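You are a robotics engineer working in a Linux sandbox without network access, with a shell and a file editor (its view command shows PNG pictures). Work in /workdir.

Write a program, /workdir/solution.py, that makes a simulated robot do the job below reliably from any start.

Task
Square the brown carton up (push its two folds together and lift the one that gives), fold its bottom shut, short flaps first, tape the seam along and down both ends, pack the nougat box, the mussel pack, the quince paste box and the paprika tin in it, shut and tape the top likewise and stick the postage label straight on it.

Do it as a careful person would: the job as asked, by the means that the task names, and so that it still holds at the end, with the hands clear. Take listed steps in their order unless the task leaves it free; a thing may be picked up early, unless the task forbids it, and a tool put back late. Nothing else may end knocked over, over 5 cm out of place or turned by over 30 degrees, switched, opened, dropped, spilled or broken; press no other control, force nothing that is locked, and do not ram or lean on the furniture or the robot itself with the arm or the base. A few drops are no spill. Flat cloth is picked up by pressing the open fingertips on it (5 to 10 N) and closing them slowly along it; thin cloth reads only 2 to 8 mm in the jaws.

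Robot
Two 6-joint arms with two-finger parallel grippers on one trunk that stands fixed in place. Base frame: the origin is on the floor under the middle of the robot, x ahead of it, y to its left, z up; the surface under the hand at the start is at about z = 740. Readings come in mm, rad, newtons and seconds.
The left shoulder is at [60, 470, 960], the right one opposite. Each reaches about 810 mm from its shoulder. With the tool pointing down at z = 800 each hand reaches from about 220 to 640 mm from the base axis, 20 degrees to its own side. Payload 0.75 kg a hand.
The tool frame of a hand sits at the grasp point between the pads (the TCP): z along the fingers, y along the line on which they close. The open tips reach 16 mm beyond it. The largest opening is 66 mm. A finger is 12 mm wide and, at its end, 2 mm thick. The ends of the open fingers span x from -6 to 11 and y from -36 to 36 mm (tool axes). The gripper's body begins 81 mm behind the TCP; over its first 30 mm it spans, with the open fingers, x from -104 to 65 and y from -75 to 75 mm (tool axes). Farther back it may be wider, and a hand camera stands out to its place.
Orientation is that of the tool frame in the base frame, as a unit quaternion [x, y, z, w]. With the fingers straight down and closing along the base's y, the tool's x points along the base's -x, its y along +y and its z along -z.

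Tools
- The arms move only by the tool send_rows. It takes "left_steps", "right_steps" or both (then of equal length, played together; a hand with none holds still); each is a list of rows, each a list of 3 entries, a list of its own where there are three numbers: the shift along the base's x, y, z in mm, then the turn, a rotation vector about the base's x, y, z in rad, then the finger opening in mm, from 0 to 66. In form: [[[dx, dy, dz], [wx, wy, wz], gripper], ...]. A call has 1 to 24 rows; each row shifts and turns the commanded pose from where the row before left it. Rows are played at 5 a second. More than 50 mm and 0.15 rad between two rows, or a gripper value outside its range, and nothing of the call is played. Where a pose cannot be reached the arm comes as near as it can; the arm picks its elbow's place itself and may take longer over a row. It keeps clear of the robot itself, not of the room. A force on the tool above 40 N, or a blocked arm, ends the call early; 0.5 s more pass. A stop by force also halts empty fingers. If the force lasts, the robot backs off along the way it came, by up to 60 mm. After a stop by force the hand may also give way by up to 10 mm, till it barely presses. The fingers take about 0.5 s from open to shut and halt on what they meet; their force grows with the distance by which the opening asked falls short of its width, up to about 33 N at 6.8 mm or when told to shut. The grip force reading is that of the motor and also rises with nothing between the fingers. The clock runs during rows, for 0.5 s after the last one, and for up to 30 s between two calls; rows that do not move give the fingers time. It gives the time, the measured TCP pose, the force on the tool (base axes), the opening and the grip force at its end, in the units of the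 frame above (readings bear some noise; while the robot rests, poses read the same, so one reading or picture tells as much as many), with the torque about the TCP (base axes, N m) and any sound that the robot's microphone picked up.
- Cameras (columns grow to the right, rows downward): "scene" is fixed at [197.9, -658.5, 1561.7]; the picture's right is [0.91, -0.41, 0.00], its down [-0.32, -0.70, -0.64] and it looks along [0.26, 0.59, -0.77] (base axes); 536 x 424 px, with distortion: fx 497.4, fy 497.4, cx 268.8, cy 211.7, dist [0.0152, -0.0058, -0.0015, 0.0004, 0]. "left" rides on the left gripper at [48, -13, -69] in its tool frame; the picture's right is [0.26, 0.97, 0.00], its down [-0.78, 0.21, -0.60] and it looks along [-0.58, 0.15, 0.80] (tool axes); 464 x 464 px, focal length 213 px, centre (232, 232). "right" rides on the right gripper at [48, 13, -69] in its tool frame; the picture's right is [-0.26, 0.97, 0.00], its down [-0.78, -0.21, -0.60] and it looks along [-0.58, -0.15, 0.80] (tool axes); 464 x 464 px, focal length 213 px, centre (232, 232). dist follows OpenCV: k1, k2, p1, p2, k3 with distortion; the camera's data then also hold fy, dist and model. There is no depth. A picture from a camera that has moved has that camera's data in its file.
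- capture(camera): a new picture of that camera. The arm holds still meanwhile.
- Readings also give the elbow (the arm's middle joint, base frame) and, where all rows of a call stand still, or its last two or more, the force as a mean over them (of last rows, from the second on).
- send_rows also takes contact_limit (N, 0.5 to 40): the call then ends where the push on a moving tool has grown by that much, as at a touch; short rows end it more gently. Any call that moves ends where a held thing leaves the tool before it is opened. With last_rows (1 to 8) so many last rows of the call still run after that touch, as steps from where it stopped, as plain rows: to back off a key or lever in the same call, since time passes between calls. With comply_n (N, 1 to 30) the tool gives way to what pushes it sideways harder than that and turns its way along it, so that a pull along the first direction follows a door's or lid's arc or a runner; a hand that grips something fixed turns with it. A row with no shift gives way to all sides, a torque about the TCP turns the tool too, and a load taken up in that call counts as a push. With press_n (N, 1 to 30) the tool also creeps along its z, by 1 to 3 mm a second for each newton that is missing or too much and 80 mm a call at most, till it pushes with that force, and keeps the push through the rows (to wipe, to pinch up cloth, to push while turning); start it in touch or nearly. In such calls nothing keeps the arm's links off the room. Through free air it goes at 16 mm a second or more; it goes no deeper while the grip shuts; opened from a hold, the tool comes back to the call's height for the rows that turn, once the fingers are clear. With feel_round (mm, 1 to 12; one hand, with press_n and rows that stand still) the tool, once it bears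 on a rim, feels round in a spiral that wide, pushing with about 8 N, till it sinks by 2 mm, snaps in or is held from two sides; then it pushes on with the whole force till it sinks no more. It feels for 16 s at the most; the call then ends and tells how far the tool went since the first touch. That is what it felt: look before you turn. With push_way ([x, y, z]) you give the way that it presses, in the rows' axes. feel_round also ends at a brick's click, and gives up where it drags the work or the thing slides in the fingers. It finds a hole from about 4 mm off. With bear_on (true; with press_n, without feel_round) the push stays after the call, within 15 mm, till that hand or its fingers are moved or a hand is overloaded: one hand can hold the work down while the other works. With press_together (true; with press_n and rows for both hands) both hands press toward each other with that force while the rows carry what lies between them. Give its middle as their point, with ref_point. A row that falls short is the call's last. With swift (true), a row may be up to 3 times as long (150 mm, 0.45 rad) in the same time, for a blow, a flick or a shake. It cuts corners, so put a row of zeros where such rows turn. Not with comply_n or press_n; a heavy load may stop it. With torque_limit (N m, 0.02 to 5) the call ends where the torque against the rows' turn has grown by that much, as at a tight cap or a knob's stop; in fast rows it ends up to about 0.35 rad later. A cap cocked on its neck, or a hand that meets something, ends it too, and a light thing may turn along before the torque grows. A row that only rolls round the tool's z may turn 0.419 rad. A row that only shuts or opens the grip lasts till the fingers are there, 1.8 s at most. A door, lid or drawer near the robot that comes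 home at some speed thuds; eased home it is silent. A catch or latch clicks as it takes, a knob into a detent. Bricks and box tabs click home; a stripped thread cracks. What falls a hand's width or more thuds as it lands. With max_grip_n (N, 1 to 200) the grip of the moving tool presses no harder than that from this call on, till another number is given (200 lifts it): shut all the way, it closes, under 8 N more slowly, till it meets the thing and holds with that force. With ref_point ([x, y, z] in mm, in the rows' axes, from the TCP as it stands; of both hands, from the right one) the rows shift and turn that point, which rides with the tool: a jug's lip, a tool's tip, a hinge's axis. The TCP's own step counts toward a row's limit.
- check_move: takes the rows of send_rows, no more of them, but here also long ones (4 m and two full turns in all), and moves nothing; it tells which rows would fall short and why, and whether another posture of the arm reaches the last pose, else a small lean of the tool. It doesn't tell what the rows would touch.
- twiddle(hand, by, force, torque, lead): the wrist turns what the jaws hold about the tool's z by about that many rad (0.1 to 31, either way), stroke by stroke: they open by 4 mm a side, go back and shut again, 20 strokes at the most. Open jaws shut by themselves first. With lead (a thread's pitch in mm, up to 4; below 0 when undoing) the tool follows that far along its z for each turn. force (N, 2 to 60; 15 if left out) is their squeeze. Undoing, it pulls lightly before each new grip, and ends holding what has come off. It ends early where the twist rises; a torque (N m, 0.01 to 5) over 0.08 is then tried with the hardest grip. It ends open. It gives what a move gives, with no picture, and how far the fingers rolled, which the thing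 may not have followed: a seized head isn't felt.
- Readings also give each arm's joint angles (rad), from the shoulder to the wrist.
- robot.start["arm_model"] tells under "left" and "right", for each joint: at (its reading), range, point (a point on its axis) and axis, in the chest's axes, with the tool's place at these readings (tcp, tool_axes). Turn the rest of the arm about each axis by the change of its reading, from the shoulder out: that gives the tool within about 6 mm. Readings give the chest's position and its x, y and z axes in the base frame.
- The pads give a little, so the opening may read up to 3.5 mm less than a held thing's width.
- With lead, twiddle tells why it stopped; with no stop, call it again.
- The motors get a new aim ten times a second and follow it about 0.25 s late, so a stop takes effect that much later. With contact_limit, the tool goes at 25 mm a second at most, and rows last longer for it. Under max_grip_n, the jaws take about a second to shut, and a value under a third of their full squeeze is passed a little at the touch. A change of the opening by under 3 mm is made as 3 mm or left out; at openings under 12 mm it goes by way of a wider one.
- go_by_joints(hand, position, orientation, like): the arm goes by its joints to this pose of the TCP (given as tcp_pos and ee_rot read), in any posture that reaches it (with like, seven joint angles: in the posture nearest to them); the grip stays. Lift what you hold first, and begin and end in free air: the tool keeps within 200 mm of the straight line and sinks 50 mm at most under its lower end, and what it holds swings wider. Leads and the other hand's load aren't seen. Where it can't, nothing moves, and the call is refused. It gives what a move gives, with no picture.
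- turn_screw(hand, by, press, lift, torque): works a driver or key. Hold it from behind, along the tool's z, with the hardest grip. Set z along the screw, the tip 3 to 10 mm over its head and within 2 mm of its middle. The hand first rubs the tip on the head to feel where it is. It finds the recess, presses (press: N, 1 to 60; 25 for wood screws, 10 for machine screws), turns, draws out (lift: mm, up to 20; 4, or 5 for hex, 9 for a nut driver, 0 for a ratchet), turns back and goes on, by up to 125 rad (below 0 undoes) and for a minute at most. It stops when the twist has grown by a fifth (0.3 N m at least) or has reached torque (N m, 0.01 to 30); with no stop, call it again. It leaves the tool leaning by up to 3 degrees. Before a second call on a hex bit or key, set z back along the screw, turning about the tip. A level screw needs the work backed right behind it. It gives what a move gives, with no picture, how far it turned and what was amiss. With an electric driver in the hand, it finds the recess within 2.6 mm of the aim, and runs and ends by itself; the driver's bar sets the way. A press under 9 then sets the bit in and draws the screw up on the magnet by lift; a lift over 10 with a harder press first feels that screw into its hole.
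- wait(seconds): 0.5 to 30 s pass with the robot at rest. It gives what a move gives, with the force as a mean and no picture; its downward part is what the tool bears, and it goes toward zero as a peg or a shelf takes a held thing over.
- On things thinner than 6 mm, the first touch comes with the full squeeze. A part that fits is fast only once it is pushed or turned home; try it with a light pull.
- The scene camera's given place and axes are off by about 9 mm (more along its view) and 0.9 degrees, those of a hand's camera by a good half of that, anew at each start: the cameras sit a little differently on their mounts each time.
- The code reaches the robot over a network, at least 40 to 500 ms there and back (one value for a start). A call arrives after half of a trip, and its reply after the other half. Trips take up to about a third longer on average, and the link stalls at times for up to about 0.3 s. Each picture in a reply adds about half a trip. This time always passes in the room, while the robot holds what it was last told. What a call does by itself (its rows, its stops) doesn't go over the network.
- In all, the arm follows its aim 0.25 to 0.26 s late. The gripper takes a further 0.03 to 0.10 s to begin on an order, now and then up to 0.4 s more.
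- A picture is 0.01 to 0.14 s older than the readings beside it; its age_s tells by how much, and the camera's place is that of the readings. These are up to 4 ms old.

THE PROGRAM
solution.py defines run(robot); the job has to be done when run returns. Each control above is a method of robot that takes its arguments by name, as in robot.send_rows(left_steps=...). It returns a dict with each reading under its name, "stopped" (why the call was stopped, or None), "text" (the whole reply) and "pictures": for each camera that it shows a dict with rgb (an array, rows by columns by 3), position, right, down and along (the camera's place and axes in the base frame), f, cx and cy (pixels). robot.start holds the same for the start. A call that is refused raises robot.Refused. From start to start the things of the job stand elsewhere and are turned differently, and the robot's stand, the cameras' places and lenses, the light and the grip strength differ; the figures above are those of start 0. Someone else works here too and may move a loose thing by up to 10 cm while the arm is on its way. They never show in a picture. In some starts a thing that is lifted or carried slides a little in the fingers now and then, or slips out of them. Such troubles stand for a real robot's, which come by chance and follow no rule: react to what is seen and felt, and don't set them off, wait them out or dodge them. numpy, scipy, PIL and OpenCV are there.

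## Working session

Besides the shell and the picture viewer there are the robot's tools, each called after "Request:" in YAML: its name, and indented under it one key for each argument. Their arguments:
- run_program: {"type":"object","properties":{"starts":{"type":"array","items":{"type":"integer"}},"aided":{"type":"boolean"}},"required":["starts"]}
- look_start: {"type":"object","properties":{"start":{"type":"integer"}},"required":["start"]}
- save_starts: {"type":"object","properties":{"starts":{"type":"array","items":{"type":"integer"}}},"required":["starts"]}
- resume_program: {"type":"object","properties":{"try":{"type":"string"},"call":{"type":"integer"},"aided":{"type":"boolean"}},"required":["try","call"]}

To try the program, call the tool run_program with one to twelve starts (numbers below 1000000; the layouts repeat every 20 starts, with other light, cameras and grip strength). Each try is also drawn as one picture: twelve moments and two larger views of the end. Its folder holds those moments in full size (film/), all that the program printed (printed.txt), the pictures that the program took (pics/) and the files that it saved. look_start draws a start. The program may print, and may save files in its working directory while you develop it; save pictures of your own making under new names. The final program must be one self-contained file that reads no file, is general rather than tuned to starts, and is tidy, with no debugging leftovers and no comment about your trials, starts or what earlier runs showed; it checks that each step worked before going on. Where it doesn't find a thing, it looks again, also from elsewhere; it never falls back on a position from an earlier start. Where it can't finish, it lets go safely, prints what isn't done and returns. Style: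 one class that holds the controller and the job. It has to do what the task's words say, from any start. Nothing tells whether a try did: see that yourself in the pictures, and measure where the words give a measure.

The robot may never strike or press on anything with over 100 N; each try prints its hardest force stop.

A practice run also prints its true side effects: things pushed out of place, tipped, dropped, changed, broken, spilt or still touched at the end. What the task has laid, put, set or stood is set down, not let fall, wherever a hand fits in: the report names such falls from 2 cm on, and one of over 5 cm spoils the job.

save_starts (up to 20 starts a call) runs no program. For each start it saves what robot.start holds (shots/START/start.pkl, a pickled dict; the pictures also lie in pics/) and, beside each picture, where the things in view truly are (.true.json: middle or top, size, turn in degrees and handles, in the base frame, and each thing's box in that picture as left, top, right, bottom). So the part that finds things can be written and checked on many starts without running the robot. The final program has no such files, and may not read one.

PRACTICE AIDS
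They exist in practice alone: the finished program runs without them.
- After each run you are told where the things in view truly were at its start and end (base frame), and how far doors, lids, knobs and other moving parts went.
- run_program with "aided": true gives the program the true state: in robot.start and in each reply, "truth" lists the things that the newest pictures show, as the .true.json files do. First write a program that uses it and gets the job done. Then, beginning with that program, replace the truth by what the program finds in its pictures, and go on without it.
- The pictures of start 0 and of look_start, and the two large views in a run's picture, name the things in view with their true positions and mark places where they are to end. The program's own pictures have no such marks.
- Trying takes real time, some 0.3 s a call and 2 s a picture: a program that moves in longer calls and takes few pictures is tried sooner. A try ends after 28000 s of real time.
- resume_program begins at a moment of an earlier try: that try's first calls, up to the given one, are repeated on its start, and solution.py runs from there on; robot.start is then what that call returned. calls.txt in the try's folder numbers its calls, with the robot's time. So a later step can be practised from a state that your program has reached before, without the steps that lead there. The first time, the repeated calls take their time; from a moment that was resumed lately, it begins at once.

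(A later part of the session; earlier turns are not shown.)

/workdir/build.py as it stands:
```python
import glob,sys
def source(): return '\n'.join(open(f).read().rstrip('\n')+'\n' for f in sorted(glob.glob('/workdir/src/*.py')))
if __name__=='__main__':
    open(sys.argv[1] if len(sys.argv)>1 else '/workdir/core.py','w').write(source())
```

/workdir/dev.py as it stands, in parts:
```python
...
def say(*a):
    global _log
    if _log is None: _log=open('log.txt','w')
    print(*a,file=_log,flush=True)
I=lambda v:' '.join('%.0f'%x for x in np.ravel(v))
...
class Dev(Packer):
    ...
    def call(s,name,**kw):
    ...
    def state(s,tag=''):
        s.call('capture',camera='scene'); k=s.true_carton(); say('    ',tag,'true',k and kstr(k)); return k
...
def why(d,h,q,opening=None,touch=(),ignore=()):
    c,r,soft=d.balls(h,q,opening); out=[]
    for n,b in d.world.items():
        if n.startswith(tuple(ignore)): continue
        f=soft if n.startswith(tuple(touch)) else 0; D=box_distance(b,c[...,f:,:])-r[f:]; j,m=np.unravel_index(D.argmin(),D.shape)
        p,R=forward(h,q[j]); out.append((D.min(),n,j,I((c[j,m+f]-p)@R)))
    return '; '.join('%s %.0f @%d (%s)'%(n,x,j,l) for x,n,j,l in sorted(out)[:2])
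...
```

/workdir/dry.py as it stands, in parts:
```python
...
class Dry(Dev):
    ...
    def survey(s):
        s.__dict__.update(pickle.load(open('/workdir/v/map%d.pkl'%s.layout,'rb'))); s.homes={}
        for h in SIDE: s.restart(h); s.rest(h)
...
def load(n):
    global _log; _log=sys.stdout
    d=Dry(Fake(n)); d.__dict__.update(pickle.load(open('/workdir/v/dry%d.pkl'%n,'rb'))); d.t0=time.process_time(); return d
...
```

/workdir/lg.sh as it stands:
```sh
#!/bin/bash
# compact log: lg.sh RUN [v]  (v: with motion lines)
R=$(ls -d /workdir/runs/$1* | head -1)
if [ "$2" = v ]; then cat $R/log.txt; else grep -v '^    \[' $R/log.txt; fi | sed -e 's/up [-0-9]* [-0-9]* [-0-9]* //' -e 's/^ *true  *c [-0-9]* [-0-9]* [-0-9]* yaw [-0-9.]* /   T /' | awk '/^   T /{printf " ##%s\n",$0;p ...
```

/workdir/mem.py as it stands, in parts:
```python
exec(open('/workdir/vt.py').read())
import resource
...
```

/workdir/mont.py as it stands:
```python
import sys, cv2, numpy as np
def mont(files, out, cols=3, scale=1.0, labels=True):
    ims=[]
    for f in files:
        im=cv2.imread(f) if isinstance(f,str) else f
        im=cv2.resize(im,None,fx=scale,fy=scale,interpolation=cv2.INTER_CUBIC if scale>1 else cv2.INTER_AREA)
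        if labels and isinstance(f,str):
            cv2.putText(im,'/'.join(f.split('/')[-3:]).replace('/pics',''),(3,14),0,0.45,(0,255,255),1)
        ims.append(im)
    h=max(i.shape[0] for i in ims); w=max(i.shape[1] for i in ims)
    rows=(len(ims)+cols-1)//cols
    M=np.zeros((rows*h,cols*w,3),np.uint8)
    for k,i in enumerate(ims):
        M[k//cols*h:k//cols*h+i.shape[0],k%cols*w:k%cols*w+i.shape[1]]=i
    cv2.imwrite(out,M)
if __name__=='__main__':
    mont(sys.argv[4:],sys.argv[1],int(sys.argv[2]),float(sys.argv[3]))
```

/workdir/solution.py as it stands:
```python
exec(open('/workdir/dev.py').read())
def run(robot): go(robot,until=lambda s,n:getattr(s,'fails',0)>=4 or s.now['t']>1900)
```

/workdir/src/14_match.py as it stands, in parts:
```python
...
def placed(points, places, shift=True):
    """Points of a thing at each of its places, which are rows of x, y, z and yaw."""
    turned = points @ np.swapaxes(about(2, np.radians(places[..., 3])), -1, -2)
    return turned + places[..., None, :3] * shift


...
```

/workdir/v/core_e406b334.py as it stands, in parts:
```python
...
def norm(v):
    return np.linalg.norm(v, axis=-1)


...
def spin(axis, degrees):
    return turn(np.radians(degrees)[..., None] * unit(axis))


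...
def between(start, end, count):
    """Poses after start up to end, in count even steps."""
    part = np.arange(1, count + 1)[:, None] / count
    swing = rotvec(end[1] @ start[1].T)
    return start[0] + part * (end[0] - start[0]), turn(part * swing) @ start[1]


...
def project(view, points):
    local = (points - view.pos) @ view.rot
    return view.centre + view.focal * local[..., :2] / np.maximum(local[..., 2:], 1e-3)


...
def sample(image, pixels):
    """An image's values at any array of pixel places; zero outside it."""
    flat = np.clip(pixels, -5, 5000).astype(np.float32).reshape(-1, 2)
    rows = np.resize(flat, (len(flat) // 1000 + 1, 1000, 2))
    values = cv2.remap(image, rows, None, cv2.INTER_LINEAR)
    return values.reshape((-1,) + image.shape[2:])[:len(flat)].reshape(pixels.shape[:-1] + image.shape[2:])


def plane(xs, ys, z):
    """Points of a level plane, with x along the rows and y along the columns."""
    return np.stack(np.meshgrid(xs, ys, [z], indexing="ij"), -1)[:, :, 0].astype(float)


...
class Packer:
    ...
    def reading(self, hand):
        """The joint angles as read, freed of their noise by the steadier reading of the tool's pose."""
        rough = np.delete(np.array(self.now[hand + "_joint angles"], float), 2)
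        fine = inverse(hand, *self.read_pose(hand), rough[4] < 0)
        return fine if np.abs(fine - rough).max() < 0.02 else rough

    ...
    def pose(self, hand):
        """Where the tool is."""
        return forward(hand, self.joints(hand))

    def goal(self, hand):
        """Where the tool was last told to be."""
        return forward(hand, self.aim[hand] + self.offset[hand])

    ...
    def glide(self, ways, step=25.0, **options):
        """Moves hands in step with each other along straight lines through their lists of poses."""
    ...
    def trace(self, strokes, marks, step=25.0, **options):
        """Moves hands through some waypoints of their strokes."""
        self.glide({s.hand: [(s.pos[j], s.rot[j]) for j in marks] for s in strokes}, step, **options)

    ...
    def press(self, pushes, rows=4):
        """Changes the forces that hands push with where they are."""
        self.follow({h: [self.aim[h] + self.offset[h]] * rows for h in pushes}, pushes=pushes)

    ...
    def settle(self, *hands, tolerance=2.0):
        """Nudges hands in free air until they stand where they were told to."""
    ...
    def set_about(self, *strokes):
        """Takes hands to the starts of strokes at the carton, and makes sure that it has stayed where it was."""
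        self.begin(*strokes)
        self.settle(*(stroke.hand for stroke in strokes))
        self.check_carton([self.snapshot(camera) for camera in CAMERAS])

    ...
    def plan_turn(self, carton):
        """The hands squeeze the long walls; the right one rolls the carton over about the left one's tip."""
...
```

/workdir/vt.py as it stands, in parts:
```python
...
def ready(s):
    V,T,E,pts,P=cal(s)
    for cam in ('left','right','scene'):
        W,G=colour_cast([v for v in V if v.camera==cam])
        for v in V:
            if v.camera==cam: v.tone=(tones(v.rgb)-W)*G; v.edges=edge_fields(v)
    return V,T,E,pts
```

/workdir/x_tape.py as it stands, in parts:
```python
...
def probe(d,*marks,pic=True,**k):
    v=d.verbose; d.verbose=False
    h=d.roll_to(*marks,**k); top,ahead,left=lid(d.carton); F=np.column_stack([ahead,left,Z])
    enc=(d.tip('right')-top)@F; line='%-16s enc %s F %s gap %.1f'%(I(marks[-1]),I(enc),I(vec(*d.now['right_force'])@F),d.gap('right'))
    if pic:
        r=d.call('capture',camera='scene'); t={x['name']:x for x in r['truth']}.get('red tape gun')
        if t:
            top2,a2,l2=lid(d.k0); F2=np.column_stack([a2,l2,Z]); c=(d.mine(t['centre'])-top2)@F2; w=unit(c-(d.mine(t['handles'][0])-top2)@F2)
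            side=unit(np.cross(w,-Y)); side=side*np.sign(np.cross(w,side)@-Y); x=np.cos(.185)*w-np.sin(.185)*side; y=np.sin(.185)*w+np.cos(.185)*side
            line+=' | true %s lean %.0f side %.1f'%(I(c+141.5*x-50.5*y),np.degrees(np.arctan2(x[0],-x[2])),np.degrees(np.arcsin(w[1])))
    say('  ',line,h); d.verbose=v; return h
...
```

View /workdir/runs/096_start104/film.png

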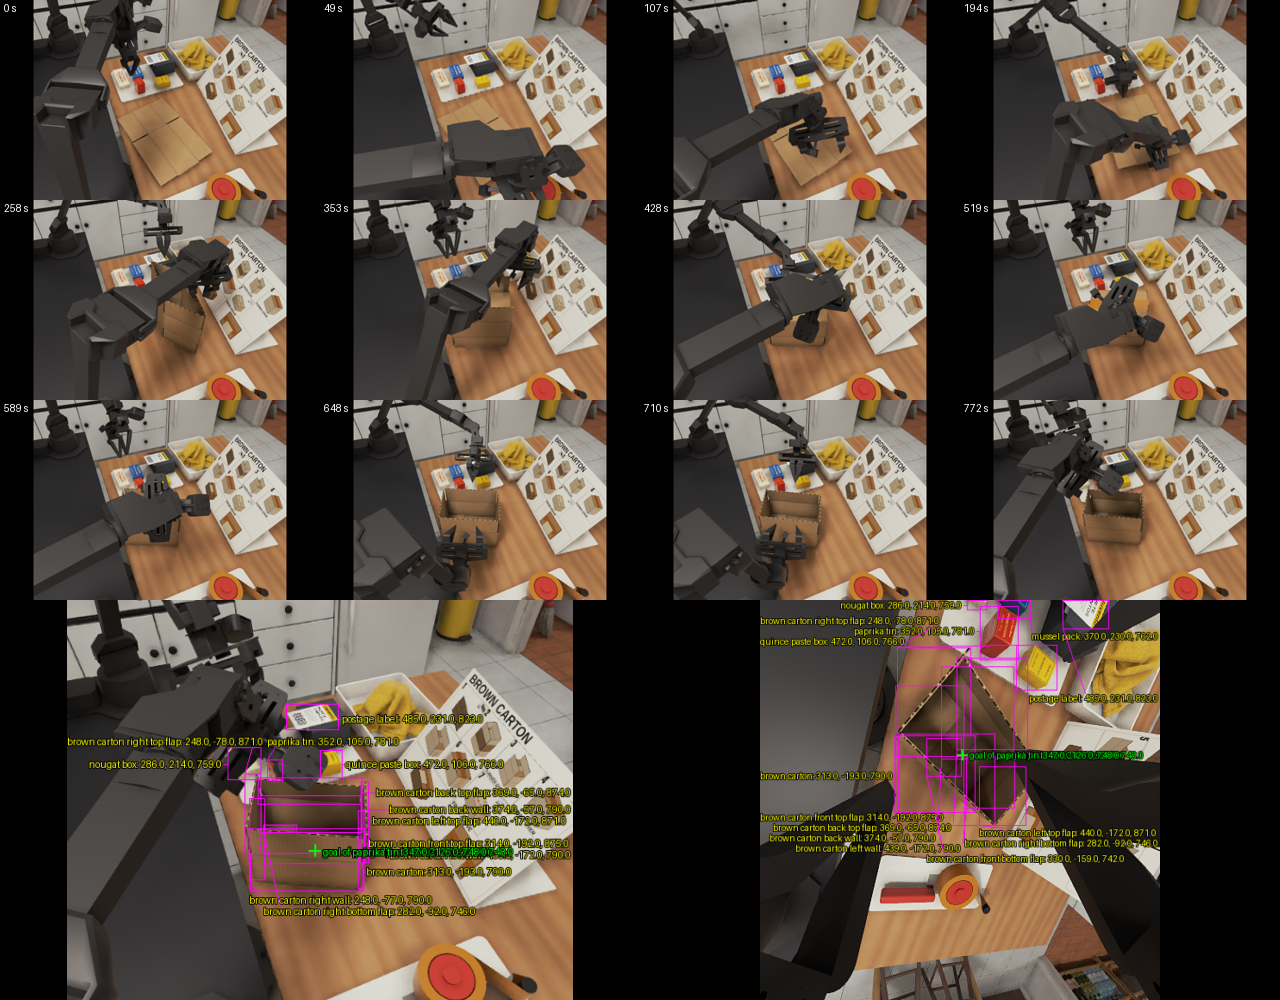

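```bash
cd /workdir; export OMP_NUM_THREADS=1 OPENBLAS_NUM_THREADS=1; cat fl.py; awk '/CK roll_over/{p=1} p' runs/096_start108/log.txt | cut -c1-175 | sed -n 12,24p; echo; awk '/CK roll_over/{p=1} p' runs/096_start101/log.txt | cut -c1-175 | sed -n 14,24p;  awk '/CK roll_over/{p=1} p' runs/096_start100/log.txt | cut -c1-175 | sed -n 14,24p
cat > ckl.py <<'E'
exec(open('/workdir/dev.py').read())
_log=sys.stdout
class Fake:
    class Refused(Exception): pass
    def __init__(s): s.start=pickle.load(open('/workdir/shots/0/start.pkl','rb'))
def ck(run,name,which=0):
    L=[l for l in open(glob.glob('/workdir/runs/%s*/log.txt'%run)[0]) if l.startswith('CK '+name)][which]; t=float(L.split()[-1])
    f=min(glob.glob('/workdir/runs/%s*/ck_*.pkl'%run),key=lambda f:abs(float(f.split('ck_')[1][:-4])-t))
    d=Dev(Fake()); d.__dict__.update(pickle.load(open(f,'rb'))); return d
E
python3 - <<'E'
exec(open('/workdir/ckl.py').read())
for r in ('096_start104','096_start108','096_start101','096_start100'):
    d=ck(r,'roll_over'); l,s=d.plan_turn(d.carton); print(r,I(d.carton.pos),'axis',s.axis,'edge',d.table_edge)
    for j in (-6,-5,-4,-3):
        print('  ',j,I(s.pos[j]),'z',s.rot[j][:,2],'x',s.rot[j][:,0],'q',s.q[j],why(d,'right',s.q[j][None],66,ignore=('carton',)))
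E
```

```text
exec(open('/workdir/fv.py').read().split("if __name__")[0])
def cases():
    out=[]
    for f in sorted(glob.glob('/workdir/runs/*/fit_*.pkl')):
        d=pickle.load(open(f,'rb')); t=d['true']
        if t is None or abs(t.rot[2,1])<.9 or t.res>6 or not d['f'].get('reach',1): continue
        if not t.seen[upper_end(t)].any(): continue
        d['views']=[fat(v,d['white']) for v in d['views']]
        fit=refine(carton_shape(t),vec(*t.pos[:2],0,0),d['views'],first=1)
        k=changed(turned(t,spin(Z,fit.place[3])),pos=fit.place[:3]+t.pos*Z)
        yield f.split('/')[-2].replace('_start',':')+':'+f[-8:-4],k,d['views'],fit.edge
def total(k,views,level=1,bias=.15):
    sh=carton_shape(k); e=sh.edges.copy(); e[:,:2]+=k.pos[:2]; B=list(carton_boxes(k).values()); s=0
    for v in views:
        m=e[~hidden(e[:,:3],v.pos,B)]; vo,kn=edge_votes(v,m[:,:3],m[:,3:],level); s+=(vo-bias*kn).sum()
    return s
def own(k,end,index,views,angles,level=1,bias=.15):
    edges=np.array([flap_edges(k,end,index,a) for a in angles]); others=[b for n,b in carton_boxes(k).items() if n!=f"carton flap {end}{index}"]; T=np.zeros(len(angles))
    for v in views:
        vo,kn=edge_votes(v,edges[...,:3],edges[...,3:],level); T+=((vo-bias*kn)*~hidden(edges[...,:3],v.pos,others)).sum(-1)
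    return T
if __name__=='__main__':
    A=np.arange(-69,120,3.); R=[]
    for name,k,views,e in cases():
        end=upper_end(k); row=[]
        for i in range(4):
            o=own(k,end,i,views,A); full=np.array([total(folded(k,end,{i:a}),views) for a in A[::2]])
            R.append((name,i,k.flaps[end].copy(),o,full,len(views)))
            row.append('%4.0f:%4.0f %4.0f'%(k.flaps[end,i],A[o.argmax()],A[::2][full.argmax()]))
        print(name,len(views),'%.2f'%e,' | '.join(row),flush=True)
    pickle.dump(R,open('v/fl.pkl','wb'))
    [288] roll_over:2119 l 410 -61 914 e -0 0 -4 F 8 14 -8 gap 0.0 | r 328 -223 907 e -1 2 -1 F -14 -14 8 
    [289] roll_over:2119 l 410 -61 908 e -0 0 -5 F 5 15 2 gap 0.0 | r 330 -223 900 e -0 1 -1 F -12 -13 9 
    [290] roll_over:2119 l 410 -60 894 e -1 1 -3 F 9 14 4 gap 0.0 | r 330 -224 884 e -0 1 -2 F -12 -12 8 
    [291] roll_over:2119 l 409 -59 887 e -2 2 -2 F 11 10 5 gap 0.0 | r 332 -224 875 e 1 1 -3 F -12 -14 9 
    [292] roll_over:2119 l 409 -60 881 e -1 1 -1 F 7 13 5 gap 0.0 | r 333 -225 868 e 2 0 -3 F -12 -14 6 
    [293] roll_over:2119 l 408 -60 882 e -3 1 -2 F 8 10 -6 gap 0.0 | r 336 -227 871 e 3 -0 -3 F -11 -11 -11 
    [294] roll_over:2119 l 408 -61 874 e -2 0 -4 F 5 14 4 gap 0.0 | r 337 -227 869 e 2 -0 -2 F -9 -11 -9 
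    [295] roll_over:2119 l 405 -62 866 e -6 -1 0 F 10 8 5 gap 0.0 | r 336 -227 862 e 2 0 0 F -6 -12 -9 
    [296] roll_over:2119 l 406 -62 846 e -4 -1 -1 F 10 10 4 gap 0.0 | r 336 -225 844 e 2 -0 -2 F 2 -11 -8 
  [297] STOPPED stopped in row 3 (right hand): the force on the tool passed its limit at 49 N (the readings are from after the stop); the commanded pose is 
  FAILED roll_over  : stopped in row 3 (right hand): the force on the tool passed its limit at 49 N (the readings are from after the stop); the commanded pose is now the measu
    [298] withdraw:1510 r 317 -275 878 e 5 2 6 F 7 4 -7 
    [299] withdraw:1510 l 426 -3 879 e 0 1 -5 F 12 -12 -5 gap 0.0 

    [285] roll_over:2119 l 396 -105 879 e -2 0 -5 F 8 11 1 gap 0.0 | r 343 -278 873 e 2 -1 -0 F -10 -12 9 
    [286] roll_over:2119 l 394 -105 878 e -4 0 -8 F 8 10 -8 gap 0.0 | r 344 -279 876 e 1 0 -0 F -8 -10 -6 
    [287] roll_over:2119 l 396 -106 878 e -3 -0 -2 F 8 9 3 gap 0.0 | r 343 -278 874 e -1 1 0 F -9 -14 -6 
    [288] roll_over:2119 l 395 -107 867 e -3 -1 -0 F 6 10 4 gap 0.0 | r 345 -279 863 e 0 0 -2 F -6 -15 -8 
    [289] roll_over:2119 l 397 -108 857 e -1 -2 9 F 6 12 8 gap 0.0 | r 344 -278 847 e 0 -0 -0 F 6 -13 -7 
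    [290] roll_over:2119 l 396 -106 825 e -3 -0 1 F 7 11 5 gap 0.0 | r 343 -276 824 e 2 1 0 F -1 -16 4 
    [291] roll_over:2119 l 395 -105 810 e -4 0 -1 F 2 18 5 gap 0.0 | r 341 -275 811 e -0 2 0 F -8 -15 6 
    [292] roll_over:2125 l 396 -106 808 e -2 -0 -3 F -5 7 4 gap 0.0 | r 341 -275 809 e 0 2 -1 F 2 -0 4 
    [293] roll_over:2126 l 412 -67 870 e 0 1 -1 F 10 -13 -6 gap 0.0 | r 327 -315 867 e -0 -1 -4 F 8 3 -5 
   [298] fit 0.35 c 366 -190 793 yaw 160.6 up -0 100 0 th 90 fl 90 90 90 90 | 0 0 0 3 (lrs, 1 s)
         true    c 365 -189 792 yaw 159.9 up -0 100 1 th 88 fl 90 90 90 90 | 1 -0 1 0  err 1 -1 0 0.6
    [315] roll_over:2119 l 400 -95 880 e 3 -0 -1 F 9 8 4 gap 0.0 | r 329 -262 866 e -1 2 -3 F -12 -12 6 
    [316] roll_over:2119 l 398 -95 883 e 1 -0 -1 F 5 12 -6 gap 0.0 | r 331 -264 868 e -1 1 -4 F -9 -9 -11 
    [317] roll_over:2119 l 398 -96 880 e 1 -2 2 F 8 7 6 gap 0.0 | r 334 -266 865 e 0 0 -3 F -8 -13 -12 
    [318] roll_over:2119 l 399 -97 868 e 2 -2 4 F 9 8 6 gap 0.0 | r 334 -264 857 e 0 1 -2 F -5 -12 -10 
    [319] roll_over:2119 l 398 -96 848 e 1 -2 2 F 8 7 5 gap 0.0 | r 333 -263 841 e 1 1 -2 F 7 -11 -10 
    [320] roll_over:2119 l 397 -96 822 e 0 -1 1 F 10 9 4 gap 0.0 | r 333 -262 820 e 3 1 0 F -3 -16 4 
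    [321] roll_over:2119 l 397 -95 808 e 0 -1 -0 F 6 10 4 gap 0.0 | r 333 -262 807 e 4 1 1 F -7 -16 7 
    [322] roll_over:2125 l 397 -94 805 e 0 1 -3 F 3 -4 2 gap 0.0 | r 332 -261 806 e 2 2 -1 F 2 -1 4 
    [323] roll_over:2126 l 414 -57 866 e 1 0 -2 F 12 -15 -5 gap 0.0 | r 313 -300 862 e -1 -1 -4 F 9 4 -7 
   [328] fit 0.38 c 371 -181 788 yaw 156.9 up -0 100 0 th 90 fl 90 90 90 90 | 0 0 0 0 (lrs, 1 s)
         true    c 371 -181 788 yaw 157.2 up 0 100 -0 th 88 fl 90 90 90 90 | 1 -0 -0 -1  err 0 0 0 -0.3
096_start104 352 -142 859 axis [-0.38 -0.93  0.  ] edge 199.0
   -6 322 -229 859 z [ 0.04  0.87 -0.5 ] x [-0.59 -0.38 -0.71] q [ 0.26  0.28  2.44  1.62  0.98 -2.04] table 93 @0 (4 -34 15); stand 94 @0 (51 13 -84)
   -5 320 -228 843 z [ 0.11  0.75 -0.65] x [-0.43 -0.55 -0.71] q [ 0.37  0.21  2.47  1.64  0.72 -2.16] table 83 @0 (4 -34 15); stand 89 @0 (16 45 -40)
   -4 318 -227 819 z [ 0.27  0.66 -0.71] x [-0.27 -0.66 -0.71] q [ 0.5   0.22  2.55  2.09  0.54 -2.68] stand 59 @0 (14 64 -91); table 67 @0 (4 -34 15)
   -3 318 -227 806 z [ 0.27  0.66 -0.71] x [-0.27 -0.66 -0.71] q [ 0.5   0.28  2.55  2.16  0.57 -2.77] stand 51 @0 (14 64 -91); table 54 @0 (4 -34 15)
096_start108 372 -143 862 axis [-0.45 -0.89  0.  ] edge 251.4
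   -6 334 -228 862 z [ 0.12  0.86 -0.5 ] x [-0.62 -0.33 -0.71] q [ 0.27  0.26  2.45  1.7   0.93 -2.03] table 93 @0 (4 -34 15); stand 100 @0 (51 13 -84)
   -5 333 -226 845 z [ 0.18  0.74 -0.65] x [-0.48 -0.52 -0.71] q [ 0.39  0.2   2.46  1.72  0.67 -2.15] table 83 @0 (4 -34 15); stand 98 @0 (51 13 -84)
   -4 330 -225 822 z [ 0.32  0.63 -0.71] x [-0.32 -0.63 -0.71] q [ 0.52  0.22  2.53  2.19  0.49 -2.68] table 67 @0 (4 -34 15); stand 68 @0 (14 64 -91)
   -3 330 -225 809 z [ 0.32  0.63 -0.71] x [-0.32 -0.63 -0.71] q [ 0.52  0.27  2.53  2.27  0.53 -2.77] table 54 @0 (4 -34 15); stand 61 @0 (14 64 -91)
096_start101 372 -192 864 axis [-0.35 -0.94 -0.  ] edge 253.4
   -6 344 -280 864 z [ 0.02  0.87 -0.5 ] x [-0.58 -0.4  -0.71] q [ 0.06  0.29  2.37  1.38  1.08 -1.98] table 93 @0 (4 -34 15); stand 120 @0 (51 13 -84)
   -5 343 -279 848 z [ 0.09  0.75 -0.65] x [-0.41 -0.57 -0.71] q [ 0.15  0.21  2.42  1.39  0.84 -2.11] table 83 @0 (4 -34 15); stand 113 @0 (16 45 -40)
   -4 340 -278 824 z [ 0.25  0.66 -0.71] x [-0.25 -0.66 -0.71] q [ 0.25  0.21  2.53  1.73  0.63 -2.56] table 67 @0 (4 -34 15); stand 81 @0 (14 64 -91)
   -3 340 -278 811 z [ 0.25  0.66 -0.71] x [-0.25 -0.66 -0.71] q [ 0.25  0.26  2.53  1.8   0.64 -2.65] table 54 @0 (4 -34 15); stand 75 @0 (14 64 -91)
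096_start100 365 -180 859 axis [-0.4  -0.92 -0.  ] edge 240.4
   -6 333 -267 860 z [ 0.06  0.87 -0.5 ] x [-0.6  -0.37 -0.71] q [ 0.12  0.28  2.44  1.5   1.03 -2.04] table 93 @0 (4 -34 15); stand 103 @0 (51 13 -84)
   -5 332 -265 843 z [ 0.13  0.75 -0.65] x [-0.44 -0.54 -0.71] q [ 0.22  0.2   2.48  1.53  0.78 -2.17] table 83 @0 (4 -34 15); stand 100 @0 (16 45 -40)
   -4 329 -264 819 z [ 0.28  0.65 -0.71] x [-0.28 -0.65 -0.71] q [ 0.34  0.21  2.57  1.94  0.59 -2.66] table 67 @0 (4 34 15); stand 67 @0 (14 64 -91)
   -3 329 -264 806 z [ 0.28  0.65 -0.71] x [-0.28 -0.65 -0.71] q [ 0.34  0.27  2.57  2.02  0.61 -2.75] table 54 @0 (4 34 15); stand 61 @0 (14 64 -91)
```

```bash
cd /workdir; for s in 100 101 104 108; do echo "== $s"; grep -h 'lay_tape\|tape cover\|CK seal' runs/096_start$s/log.txt | grep -v ' l [0-9]' | sed -e 's/lay_tape://' -e 's/gap //' | cut -c4-100 | awk '/seal/{n++} {print}' > v/t$s.txt; done; paste <(sed -n 1,60p v/t100.txt | cut -c1-75) <(sed -n 1,60p v/t101.txt | cut -c1-75) | column -t -s$'\t'; cat v/t104.txt | head -16; grep 'tape cover' v/t1*.txt
```

```text
== 100
== 101
== 104
== 108
seal  call 198 t 400
 [228] 1993 r 514 -200 1034 e -1 -2 -9 F 1 -0 -0 21.8 
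 [231] 1995 r 480 -189 1049 e 7 -7 -4 F 19 1 -4 22.6 
 [232] 1996 r 471 -183 1112 e 4 -5 -8 F 10 0 -6 22.9 rip, rip
 [233] 1998 r 455 -174 1123 e -1 0 -6 F 12 4 0 21.8 
 [234] 2001 r 440 -168 1124 e -1 -0 -5 F 13 5 2 21.8 
 [235] 2002 r 429 -167 1120 e -3 -2 6 F 8 3 12 21.8 rip
 [236] 2003 r 366 -142 1120 e -1 -4 6 F 8 4 12 21.8 rip
 [240] 2008 r 137 -45 1044 e 0 -1 -5 F 4 -9 0 22.6 rip, rip, rip
 [241] 2009 r 113 -37 1037 e -0 -1 -4 F 4 -10 -2 22.3 
 [242] 2010 r 95 -30 1026 e -1 -1 -7 F -0 1 -0 21.8 rip
 [243] 2011 r 113 -37 1028 e -10 2 -4 F -9 13 -5 22.3 rip
 [244] 2012 r 129 -42 1031 e -2 0 -8 F 0 2 -11 22.3 rip
 [245] 2013 r 119 -43 1139 e -2 -0 -10 F 2 1 -10 22.3 snap
tape cover [1. 1. 1. 1.]
v/t100.txt:tape cover [1. 1. 1. 1.]
v/t100.txt:tape cover [1.  1.  1.  0.5]
v/t100.txt:tape cover [1.  1.  1.  0.5]
v/t100.txt:tape cover [1. 1. 1. 1.]
v/t101.txt:tape cover [1. 1. 1. 1.]
v/t101.txt:tape cover [1. 1. 1. 1.]
v/t104.txt:tape cover [1. 1. 1. 1.]
v/t108.txt:tape cover [1. 1. 1. 1.]bash: column: command not found
```

```bash
cd /workdir; W=170 ./lg.sh 096_start100 | grep -v 'fit 0\|spot' | head -60
```

```text
== looking over the table t 0
   flat e 0.60 c 0.38 c 446 -271 741 yaw -124.8 th 0 fl 0 0 0 0 | 0 0 0 0 | true c 457 -266 746 yaw -124.3 up 0 -0 100 th 2 fl 0 0 0 0 | 0 0 0 0
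frame: yaw -0.8 shift at centre -9 -4 -2 res ['-0 -0 0', '-0 0 0', '0 0 0', '0 0 0', '-0 0 0', '-0 -1 0', '0 0 3'] edge 240 []
offsets [array([ 0.8 ,  0.14,  0.19, -0.01, -0.16,  0.47]), array([-0.77,  0.16,  0.4 ,  0.21,  3.09, -0.94])] c 446 -271 741 yaw -124.8 th 0 fl 0 0 0 0 | 0 0 0 0
== squaring the carton up t 137
  place 443 -282 -70 strain 3.9 now 446 -271 55 strain inf (11 s)
CK drag 443 -282 call 55 t 169
   flat e 0.59 c 0.32 c 440 -250 741 yaw -81.9 th 0 fl 0 0 0 0 | 0 0 0 0 | true c 440 -250 744 yaw -81.9 up 0 -0 100 th 2 fl -0 -0 0 0 | 0 0 0 0
CK drag 443 -282 call 73 t 202
   flat e 0.58 c 0.34 c 446 -280 741 yaw -70.4 th 0 fl 0 0 0 0 | 0 0 0 0 | true c 445 -280 744 yaw -69.7 up 0 -0 100 th 2 fl -0 -0 0 0 | 0 -0 0 0
CK open_up  call 93 t 236
CK stand_up  call 118 t 290
  place 425 -236 -74 strain 0.4 now 424 -272 -69 strain 3.1 (2 s)
CK carry 425 -236 call 134 t 322
CK bend_square  call 151 t 360
== shutting and taping its bottom t 402
  place 364 -187 -21 strain 7.6 now 430 -251 -72 strain inf (9 s)
CK carry 364 -187 call 171 t 416
CK crease 1 call 186 t 442
  [195] STOPPED stopped in row 2 (right hand): the held thing left the tool; the commanded pose is now the measured one
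CK crease 3 call 206 t 486
  [216] STOPPED stopped in row 2 (right hand): the held thing left the tool; the commanded pose is now the measured one
CK seal  call 228 t 534
  [273] ! heard snap
   tape cover [1. 1. 1. 1.]
== turning it over t 678
CK roll_over  call 295 t 680
== packing it t 736
  place 363 -191 -9 strain 5.2 now 371 -181 -23 strain 8.0 (3 s)
CK carry 363 -191 call 329 t 743
CK spread  call 345 t 766
  place 395 -357 -10 strain 9.5 now 362 -203 -8 strain 32.5 (14 s)
CK carry 395 -357 call 362 t 818
CK pack_next  call 379 t 846
CK pack_next  call 401 t 895
CK pack_next  call 422 t 943
  [438] STOPPED stopped in row 4 (left hand): the held thing left the tool; the commanded pose is now the measured one
  FAILED pack_next  : stopped in row 4 (left hand): the held thing left the tool; the commanded pose is now the measured one @ follow:926 < glide:945 < trace:949 < grasp:
CK pack_next  call 450 t 1005
CK pack_next  call 489 t 1077
CK pack_next  call 521 t 1150
CK pack_next  call 536 t 1180
   tight right plan_move carton with mussel pack -0 @8 (-4 31 15); carton flap 12 2 @8 (51 13 -84)
   tight right plan_move carton with mussel pack -0 @8 (-4 31 15); carton flap 12 2 @8 (51 13 -84)
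CK pack_next  call 557 t 1225
== shutting and taping its top t 1271
  place 384 -187 -17 strain 6.1 now 393 -356 -10 strain inf (7 s)
CK carry 384 -187 call 581 t 1282
CK crease 1 call 596 t 1310
  [606] STOPPED stopped in row 1 (right hand): the held thing left the tool; the commanded pose is now the measured one
CK crease 3 call 617 t 1358
CK seal  call 638 t 1396
  [673] ! heard snap, rip, rip
  [686] ! heard snap
   tape cover [1.  1.  1.  0.5]
  FAILED seal  : the tape does not reach down both ends @ seal:2045
  place 378 -196 -29 strain 3.0 now 396 -191 -16 strain inf (7 s)
CK drag 378 -196 call 713 t 1569
CK seal  call 730 t 1596
  [764] ! heard snap, rip, rip
```

```bash
cd /workdir; sed -n 17,64p v/t100.txt | cut -c1-90; echo; sed -n 16,40p v/t101.txt | cut -c1-90; grep -n 'tape cover' -B3 runs/096_start100/log.txt | grep -o '\[[0-9]*\] fit' ; ls runs/096_start100/pics/*right.png | awk -F/ '{printf "%s ", substr($4,1,4)}' | tail -c 300
```

```text
 [669] 1993 r 548 -230 964 e -2 -2 -8 F 2 -0 1 21.9 
 [672] 1995 r 514 -223 976 e 7 -7 -6 F 22 1 -7 22.4 rip
 [673] 1996 r 503 -217 1042 e 2 -3 -7 F 19 3 -1 22.4 snap, rip, rip
 [674] 1998 r 490 -211 1047 e 0 -1 -10 F 17 3 -2 21.9 
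 [675] 2001 r 473 -206 1048 e -0 -1 -10 F 17 4 -2 21.9 
 [676] 2002 r 463 -204 1045 e -1 -1 2 F 10 2 10 21.9 rip
 [677] 2003 r 398 -184 1044 e 1 -2 1 F 10 3 8 21.9 rip
 [681] 2008 r 159 -111 973 e -0 -2 -5 F 5 -9 3 22.1 rip, rip, rip
 [682] 2009 r 135 -104 965 e -1 -2 -5 F 4 -9 1 22.1 rip
 [683] 2010 r 117 -99 954 e -1 -3 -7 F -1 1 1 21.9 
 [684] 2011 r 133 -101 960 e -12 4 -2 F -16 12 -3 21.9 rip
 [685] 2012 r 153 -110 958 e -1 -3 -9 F 0 1 -12 21.9 
 [686] 2013 r 143 -109 1067 e -1 -2 -11 F 1 3 -11 21.9 snap
tape cover [1.  1.  1.  0.5]
seal  call 730 t 1596
 [759] 1993 r 534 -265 964 e -2 -1 -7 F 2 -0 1 21.9 
 [763] 1995 r 502 -252 979 e 6 -8 -3 F 19 -0 -6 22.1 rip
 [764] 1996 r 492 -244 1044 e 2 -3 -5 F 16 2 -0 22.4 snap, rip, rip
 [765] 1998 r 480 -237 1048 e 1 -1 -10 F 16 3 -3 21.9 
 [766] 2001 r 464 -229 1048 e -1 -1 -10 F 15 4 -2 21.9 
 [767] 2002 r 455 -225 1046 e -1 -1 2 F 10 3 9 21.9 rip
 [768] 2003 r 393 -196 1044 e 0 -3 2 F 10 4 8 21.9 rip, rip
 [772] 2008 r 170 -84 973 e -0 -1 -4 F 4 -10 4 21.9 rip, rip, rip
 [773] 2009 r 149 -73 965 e 0 -1 -4 F 5 -10 2 21.9 rip
 [774] 2010 r 131 -66 955 e -1 -3 -6 F -1 1 2 21.9 
 [775] 2011 r 144 -72 961 e -13 5 -1 F -14 14 -3 22.1 rip
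 [776] 2012 r 164 -83 962 e -1 -3 -6 F -0 -2 -10 21.9 
 [777] 2013 r 153 -82 1067 e -2 -1 -11 F 2 2 -12 21.9 
tape cover [1.  1.  1.  0.5]
seal  call 804 t 1758
 [839] 1993 r 548 -267 964 e -2 -2 -8 F 2 -1 1 21.9 
 [843] 1995 r 515 -254 978 e 6 -8 -4 F 20 1 -6 22.4 rip
 [844] 1996 r 505 -247 1044 e 2 -4 -5 F 18 1 -1 22.4 snap, rip
 [845] 1998 r 492 -239 1048 e -1 -1 -10 F 16 3 -2 21.6 
 [846] 2001 r 476 -232 1048 e -1 -1 -10 F 14 3 -2 21.6 
 [847] 2002 r 467 -229 1048 e -2 -1 5 F 11 2 11 21.6 rip
 [848] 2003 r 404 -200 1046 e -0 -3 4 F 9 3 10 21.6 rip, rip
 [852] 2008 r 179 -94 973 e -1 -2 -4 F 4 -8 3 22.1 rip, rip, rip
 [853] 2009 r 157 -84 966 e 0 -2 -4 F 4 -10 2 22.1 rip
 [854] 2010 r 139 -77 955 e -1 -2 -6 F -0 1 1 21.6 
 [855] 2011 r 151 -80 962 e -15 6 0 F -16 14 -2 21.9 rip
 [856] 2012 r 173 -93 958 e -1 -3 -9 F 0 2 -12 22.7 rip, snap, rip
 [857] 2013 r 162 -92 1066 e -2 -2 -11 F 2 2 -11 22.7 snap
tape cover [1. 1. 1. 1.]

seal  call 612 t 1171
 [639] 1993 r 559 -186 967 e -1 -1 -9 F 2 0 1 21.8 
 [642] 1995 r 525 -178 983 e 7 -8 -3 F 21 3 -5 22.2 rip
 [643] 1996 r 515 -172 1046 e 3 -4 -7 F 18 5 -2 22.2 snap, rip
 [644] 1998 r 499 -164 1056 e -1 -0 -6 F 15 5 -1 21.8 
 [645] 2001 r 484 -158 1056 e -0 -1 -6 F 15 6 -0 21.8 
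 [646] 2002 r 474 -156 1049 e -3 -2 1 F 11 4 7 21.8 rip
 [647] 2003 r 408 -134 1048 e -2 -4 1 F 9 5 7 21.8 rip
 [651] 2008 r 175 -48 976 e -0 -2 -6 F 4 -9 3 22.2 rip, rip, rip
 [652] 2009 r 152 -39 968 e -0 -1 -6 F 4 -9 1 22.2 rip
 [653] 2010 r 134 -36 959 e -2 -4 -8 F -0 0 1 21.8 
 [654] 2011 r 151 -40 961 e -11 1 -5 F -11 12 -6 22.2 rip
 [655] 2012 r 168 -46 963 e -2 -2 -9 F -1 1 -12 22.2 rip, snap, rip
 [656] 2013 r 157 -45 1072 e -3 -1 -10 F 1 1 -11 22.2 snap
tape cover [1. 1. 1. 1.]
[289] fit
[702] fit
[793] fit
[874] fit
321_ 324_ 327_ 334_ 361_ 367_ 377_ 385_ 394_ 401_ 411_ 440_ 454_ 456_ 465_ 484_ 493_ 523_ 528_ 533_ 537_ 553_ 555_ 559_ 571_ 575_ 590_ 592_ 596_ 614_ 616_ 621_ 631_ 637_ 652_ 658_ 673_ 682_ 691_ 695_ 739_ 742_ 745_ 749_ 756_ 766_ 773_ 782_ 786_ 831_ 834_ 837_ 841_ 850_ 859_ 862_ 866_ 913_ 916_ 919_ 
```

```bash
cd /workdir; P=runs/096_start100/pics; Q=runs/096_start101/pics; ls $Q/*right.png | awk -F/ '{printf "%s ", substr($4,1,4)}' | tail -c 60; python3 mont.py v/a.png 3 1.0 $P/742_right.png $P/834_right.png $P/916_right.png $P/745_right.png $P/837_right.png $P/919_right.png
```

```text
632_ 647_ 654_ 663_ 666_ 710_ 713_ 716_ 734_ 739_ 794_ 799_ 
```

View /workdir/v/a.png

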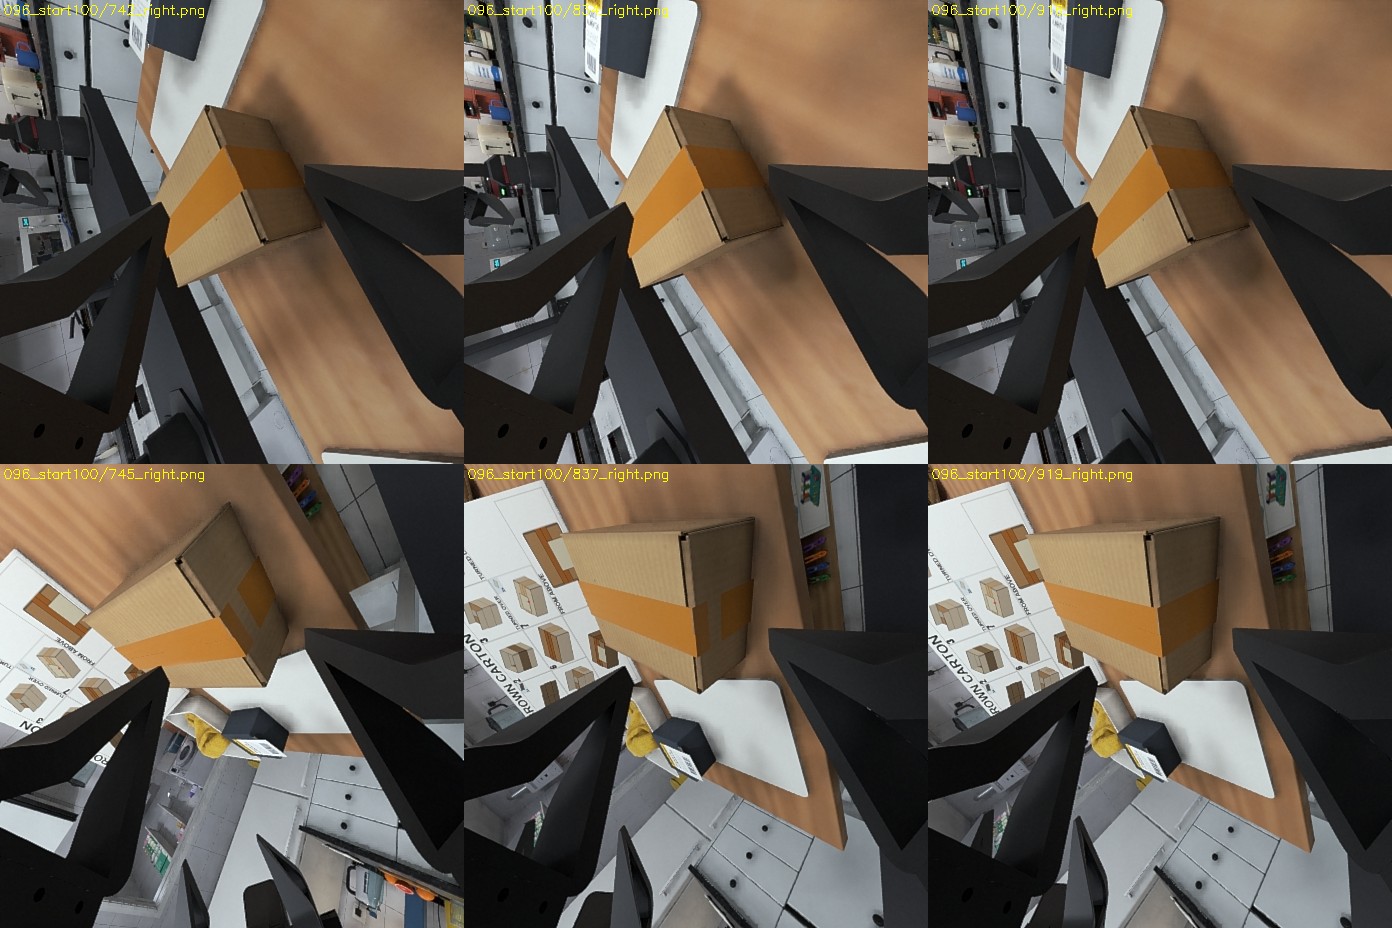

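```bash
cd /workdir; export OMP_NUM_THREADS=1 OPENBLAS_NUM_THREADS=1; sed -n 1,16p v/t100.txt | cut -c1-90; cat src/16_shapes.py | sed -n 1,67p | grep -A14 'def gun_shape'
python3 - <<'E'
exec(open('/workdir/vt.py').read())
ims=[]
for n in (3,4,9,12):
    V,T,E,pts=ready(n); t=T['red tape gun']
    m=pickle.load(open('/workdir/v/map%d.pkl'%n,'rb')); pl=m['things']['gun'].place
    vs=sorted(V,key=lambda v:-(sample(v.clear,project(v,placed(plane([100,160],[-70,10],0).reshape(-1,3),pl))).min()*v.focal[0]/norm(v.pos-placed(vec(130,-30,0)[None],pl)[0])))[:2]
    for v in vs:
        P=plane(np.arange(40,180,.4),np.arange(-80,60,.4),0); im=sample(v.rgb,project(v,placed(P.reshape(-1,3),pl)).reshape(P.shape[:2]+(2,)))
        im=np.ascontiguousarray((255*(im/255.)**.6).astype('u1')[...,::-1]); cv2.circle(im,(int((-50.5+80)/.4),int((141.5-40)/.4)),30,(0,255,0),1); ims.append(im)
        cv2.putText(im,I((v.pos-pl[:3])@spin(Z,pl[3])),(3,14),0,.45,(0,255,255))
mont(ims,'v/a.png',4,1.0)
E
```

```text
seal  call 228 t 534
 [256] 1993 r 525 -245 1029 e -0 -2 -14 F 4 -1 0 21.9 
 [259] 1995 r 491 -232 1050 e 7 -8 -3 F 21 2 -3 22.4 
 [260] 1996 r 482 -227 1113 e 4 -6 -7 F 20 2 2 22.4 rip, rip
 [261] 1998 r 467 -217 1121 e 0 0 -8 F 17 5 2 21.9 
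 [262] 2001 r 452 -209 1122 e 1 0 -8 F 14 5 2 21.9 
 [263] 2002 r 441 -208 1119 e -3 -2 4 F 10 3 12 21.9 rip
 [264] 2003 r 379 -180 1117 e -0 -3 3 F 9 3 12 21.9 rip
 [268] 2008 r 152 -77 1044 e 0 -1 -4 F 4 -9 1 22.1 rip, rip, rip, rip
 [269] 2009 r 129 -67 1037 e -0 -1 -4 F 4 -8 -1 22.1 rip
 [270] 2010 r 111 -60 1025 e -2 -2 -7 F -1 1 1 21.9 
 [271] 2011 r 130 -68 1026 e -9 2 -7 F -12 14 -4 22.4 rip
 [272] 2012 r 146 -75 1029 e -1 -2 -10 F -0 3 -11 22.7 rip
 [273] 2013 r 135 -74 1137 e -1 -1 -12 F 1 3 -10 22.4 snap
tape cover [1. 1. 1. 1.]
seal  call 638 t 1396
def gun_shape():
    """The tape gun on its side, with its origin at the height of its middle."""
    boxes = gun_boxes(np.zeros(3), np.eye(3))
    rim = [ring((35, 9, 27), 54), ring((35, 9, 27), 38)]
    marks = [spots("red", [-140, -110, -80, -50], [-18], 14), spots("red", [15, 55], [-11, 29], 29),
             spots("orange", [-11, 81], [9], 29), spots("orange", [35], [-37, 55], 29)]
    return Record(boxes=[box((35, 9, 0), (76, 76, 52)), boxes["gun handle"]], spots=np.vstack(marks),
                  edges=np.vstack(rim + [box_edges(boxes["gun handle"])]))


def label_shape(ground="slate"):
    """The label on a ground of some colour; its x points from the free end to the yellow band."""
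    band = strokes([(40, -38, 0)], [(40, 38, 0)])
    marks = [spots("white", [-50, -15, 15], [-34, 34], 0), spots("yellow", [48], [-33, 0, 33], 0),
             spots(ground, [0, 65], [-48, 48], 0)]
```

View /workdir/v/a.png

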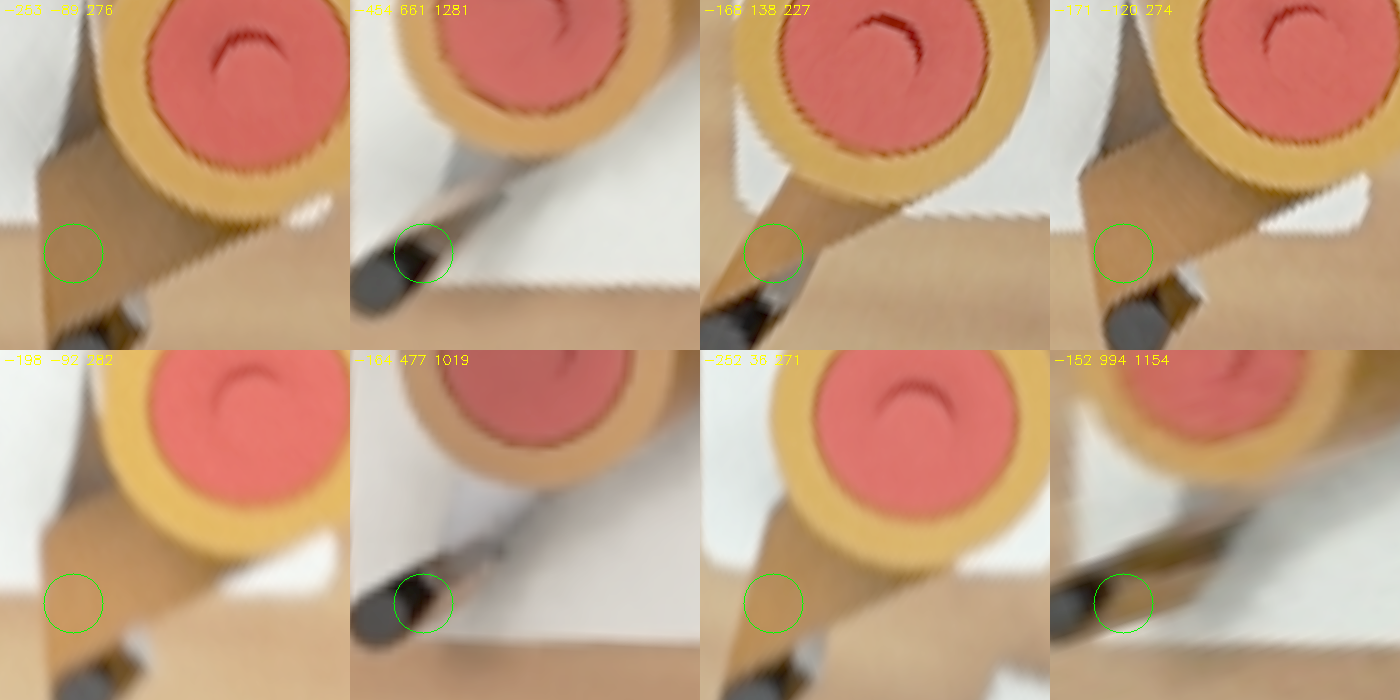

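```bash
cd /workdir; cat > x_roll.py <<'E'
exec(open('/workdir/dev.py').read())
def run(robot):
    d=Dev(robot); d.verbose=False
    try:
        start, strokes = d.carton, d.plan_turn(d.carton)
        across, last = start.rot[:, 2] * np.sign(start.rot[1, 2]), len(strokes[0].pos) - 1
        d.set_about(*strokes); d.trace(strokes, [1]); d.settle(*SIDE); d.trace(strokes, [2], 5)
        d.press({hand: 18 * SIDE[hand] * across for hand in SIDE})
        for s in strokes: s.pos += across * ((d.pose(s.hand)[0] - d.goal(s.hand)[0]) @ across)
        d.trace(strokes,range(3,last-4),12); d.strokes=strokes; d.ck('150')
        for j in (last-4,last-3):
            W={s.hand:list(zip(*between((s.pos[j-1],s.rot[j-1]),(s.pos[j],s.rot[j]),6))) for s in strokes}
            for i in range(6):
                try: d.glide({h:[W[h][i]] for h in W})
                except RuntimeError as e: say('stop',e)
                say(j,i,'F',I(d.now['right_force']),'M',d.now['right_moment'],'q',d.reading('right'),'dq',I(1000*(d.reading('right')-d.aim['right'])),'e',I(d.pose('right')[0]-d.goal('right')[0]))
                if i%2: d.state(); d.call('capture',camera='left')
    except Exception: say(traceback.format_exc())
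E
echo "exec(open('/workdir/x_roll.py').read())" > solution.py
```

```text
(no output)
```

Request:
resume_program:
  try: "096_start104"
  call: 273
  aided: true

```text
start 104: the program ran to its end; ended at 582 s after 40 calls; force stops 1, the hardest at 55 N; side effects: carton back is still touched; picture: runs/097_start104/film.png
truly, at the start (base frame, mm): brown carton middle [343.0, -103.0, 742.0], turned -78.0 degrees; nougat box middle [286.0, 214.0, 759.0], turned -87.0 degrees; brown carton inside top [302.0, -112.0, 816.0], turned -78.0 degrees; mussel pack middle [370.0, 230.0, 762.0], turned -92.0 degrees; quince paste box middle [472.0, 106.0, 766.0], turned -93.0 degrees; paprika tin middle [352.0, 105.0, 781.0], turned -83.0 degrees; postage label middle [485.0, 231.0, 823.0], turned -89.0 degrees; parcel board middle [411.0, 180.0, 744.0], turned -89.0 degrees; brown carton left bottom flap middle [257.0, -89.0, 748.0], turned to 0.0 degrees (shut 90.0, open 0.0); brown carton left wall middle [336.0, -71.0, 748.0], turned to 2.0 degrees (shut 90.0, open 0.0); label feeder middle [511.0, 232.0, 785.0], turned -89.0 degrees; brown carton front bottom flap middle [260.0, -121.0, 742.0], turned to 0.0 degrees (shut 90.0, open 0.0); brown carton left top flap middle [416.0, -54.0, 748.0], turned to 0.0 degrees (shut 90.0, open 0.0); brown carton front top flap middle [426.0, -85.0, 742.0], turned to 0.0 degrees (shut 90.0, open 0.0); brown carton back bottom flap middle [291.0, -263.0, 751.0], turned to 0.0 degrees (shut 90.0, open 0.0); brown carton back wall middle [374.0, -245.0, 751.0], turned to 178.0 degrees (shut 90.0, open 0.0)
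truly, at the end (base frame, mm): brown carton middle [292.0, -198.0, 790.0], turned 155.0 degrees; nougat box middle [286.0, 214.0, 759.0], turned -87.0 degrees; mussel pack middle [370.0, 230.0, 762.0], turned -92.0 degrees; quince paste box middle [472.0, 106.0, 766.0], turned -93.0 degrees; paprika tin middle [352.0, 105.0, 781.0], turned -83.0 degrees; postage label middle [485.0, 231.0, 823.0], turned -89.0 degrees; brown carton back wall middle [349.0, -61.0, 790.0], turned to 92.6 degrees (shut 90.0, open 0.0); brown carton front top flap middle [293.0, -198.0, 875.0], turned to 1.5 degrees (shut 90.0, open 0.0); brown carton back top flap middle [349.0, -61.0, 875.0], turned to 0.3 degrees (shut 90.0, open 0.0); brown carton back bottom flap middle [334.0, -94.0, 742.0], turned to 89.9 degrees (shut 90.0, open 0.0); brown carton front bottom flap middle [308.0, -165.0, 742.0], turned to 90.3 degrees (shut 90.0, open 0.0); brown carton left wall middle [418.0, -175.0, 790.0], turned to 87.4 degrees (shut 90.0, open 0.0); brown carton left bottom flap middle [384.0, -160.0, 746.0], turned to 90.0 degrees (shut 90.0, open 0.0); brown carton left top flap middle [418.0, -175.0, 871.0], turned to -0.8 degrees (shut 90.0, open 0.0); brown carton right bottom flap middle [258.0, -98.0, 746.0], turned to 90.0 degrees (shut 90.0, open 0.0); brown carton right wall middle [224.0, -84.0, 790.0], turned to 87.4 degrees (shut 90.0, open 0.0)
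truly, parts that move: brown carton left bottom flap turns from 90 (shut) to 0 (open) degrees: 0 at the start, 0 to 153.3 on the way, 90 at the end; brown carton left wall turns from 90 (shut) to 0 (open) degrees: 2 at the start, 2 to 135 on the way, 87.4 at the end; brown carton front bottom flap turns from 90 (shut) to 0 (open) degrees: 0 at the start, 0 to 90.4 on the way, 90.3 at the end; brown carton left top flap turns from 90 (shut) to 0 (open) degrees: 0 at the start, -1.2 to 0 on the way, -0.8 at the end; brown carton front top flap turns from 90 (shut) to 0 (open) degrees: 0 at the start, -0.6 to 7.9 on the way, 1.5 at the end; brown carton back bottom flap turns from 90 (shut) to 0 (open) degrees: 0 at the start, -10.9 to 90.3 on the way, 89.9 at the end; brown carton back wall turns from 90 (shut) to 0 (open) degrees: 178 at the start, 45 to 178 on the way, 92.6 at the end; brown carton right bottom flap turns from 90 (shut) to 0 (open) degrees: -0 at the start, -1.4 to 150.1 on the way, 90 at the end
```

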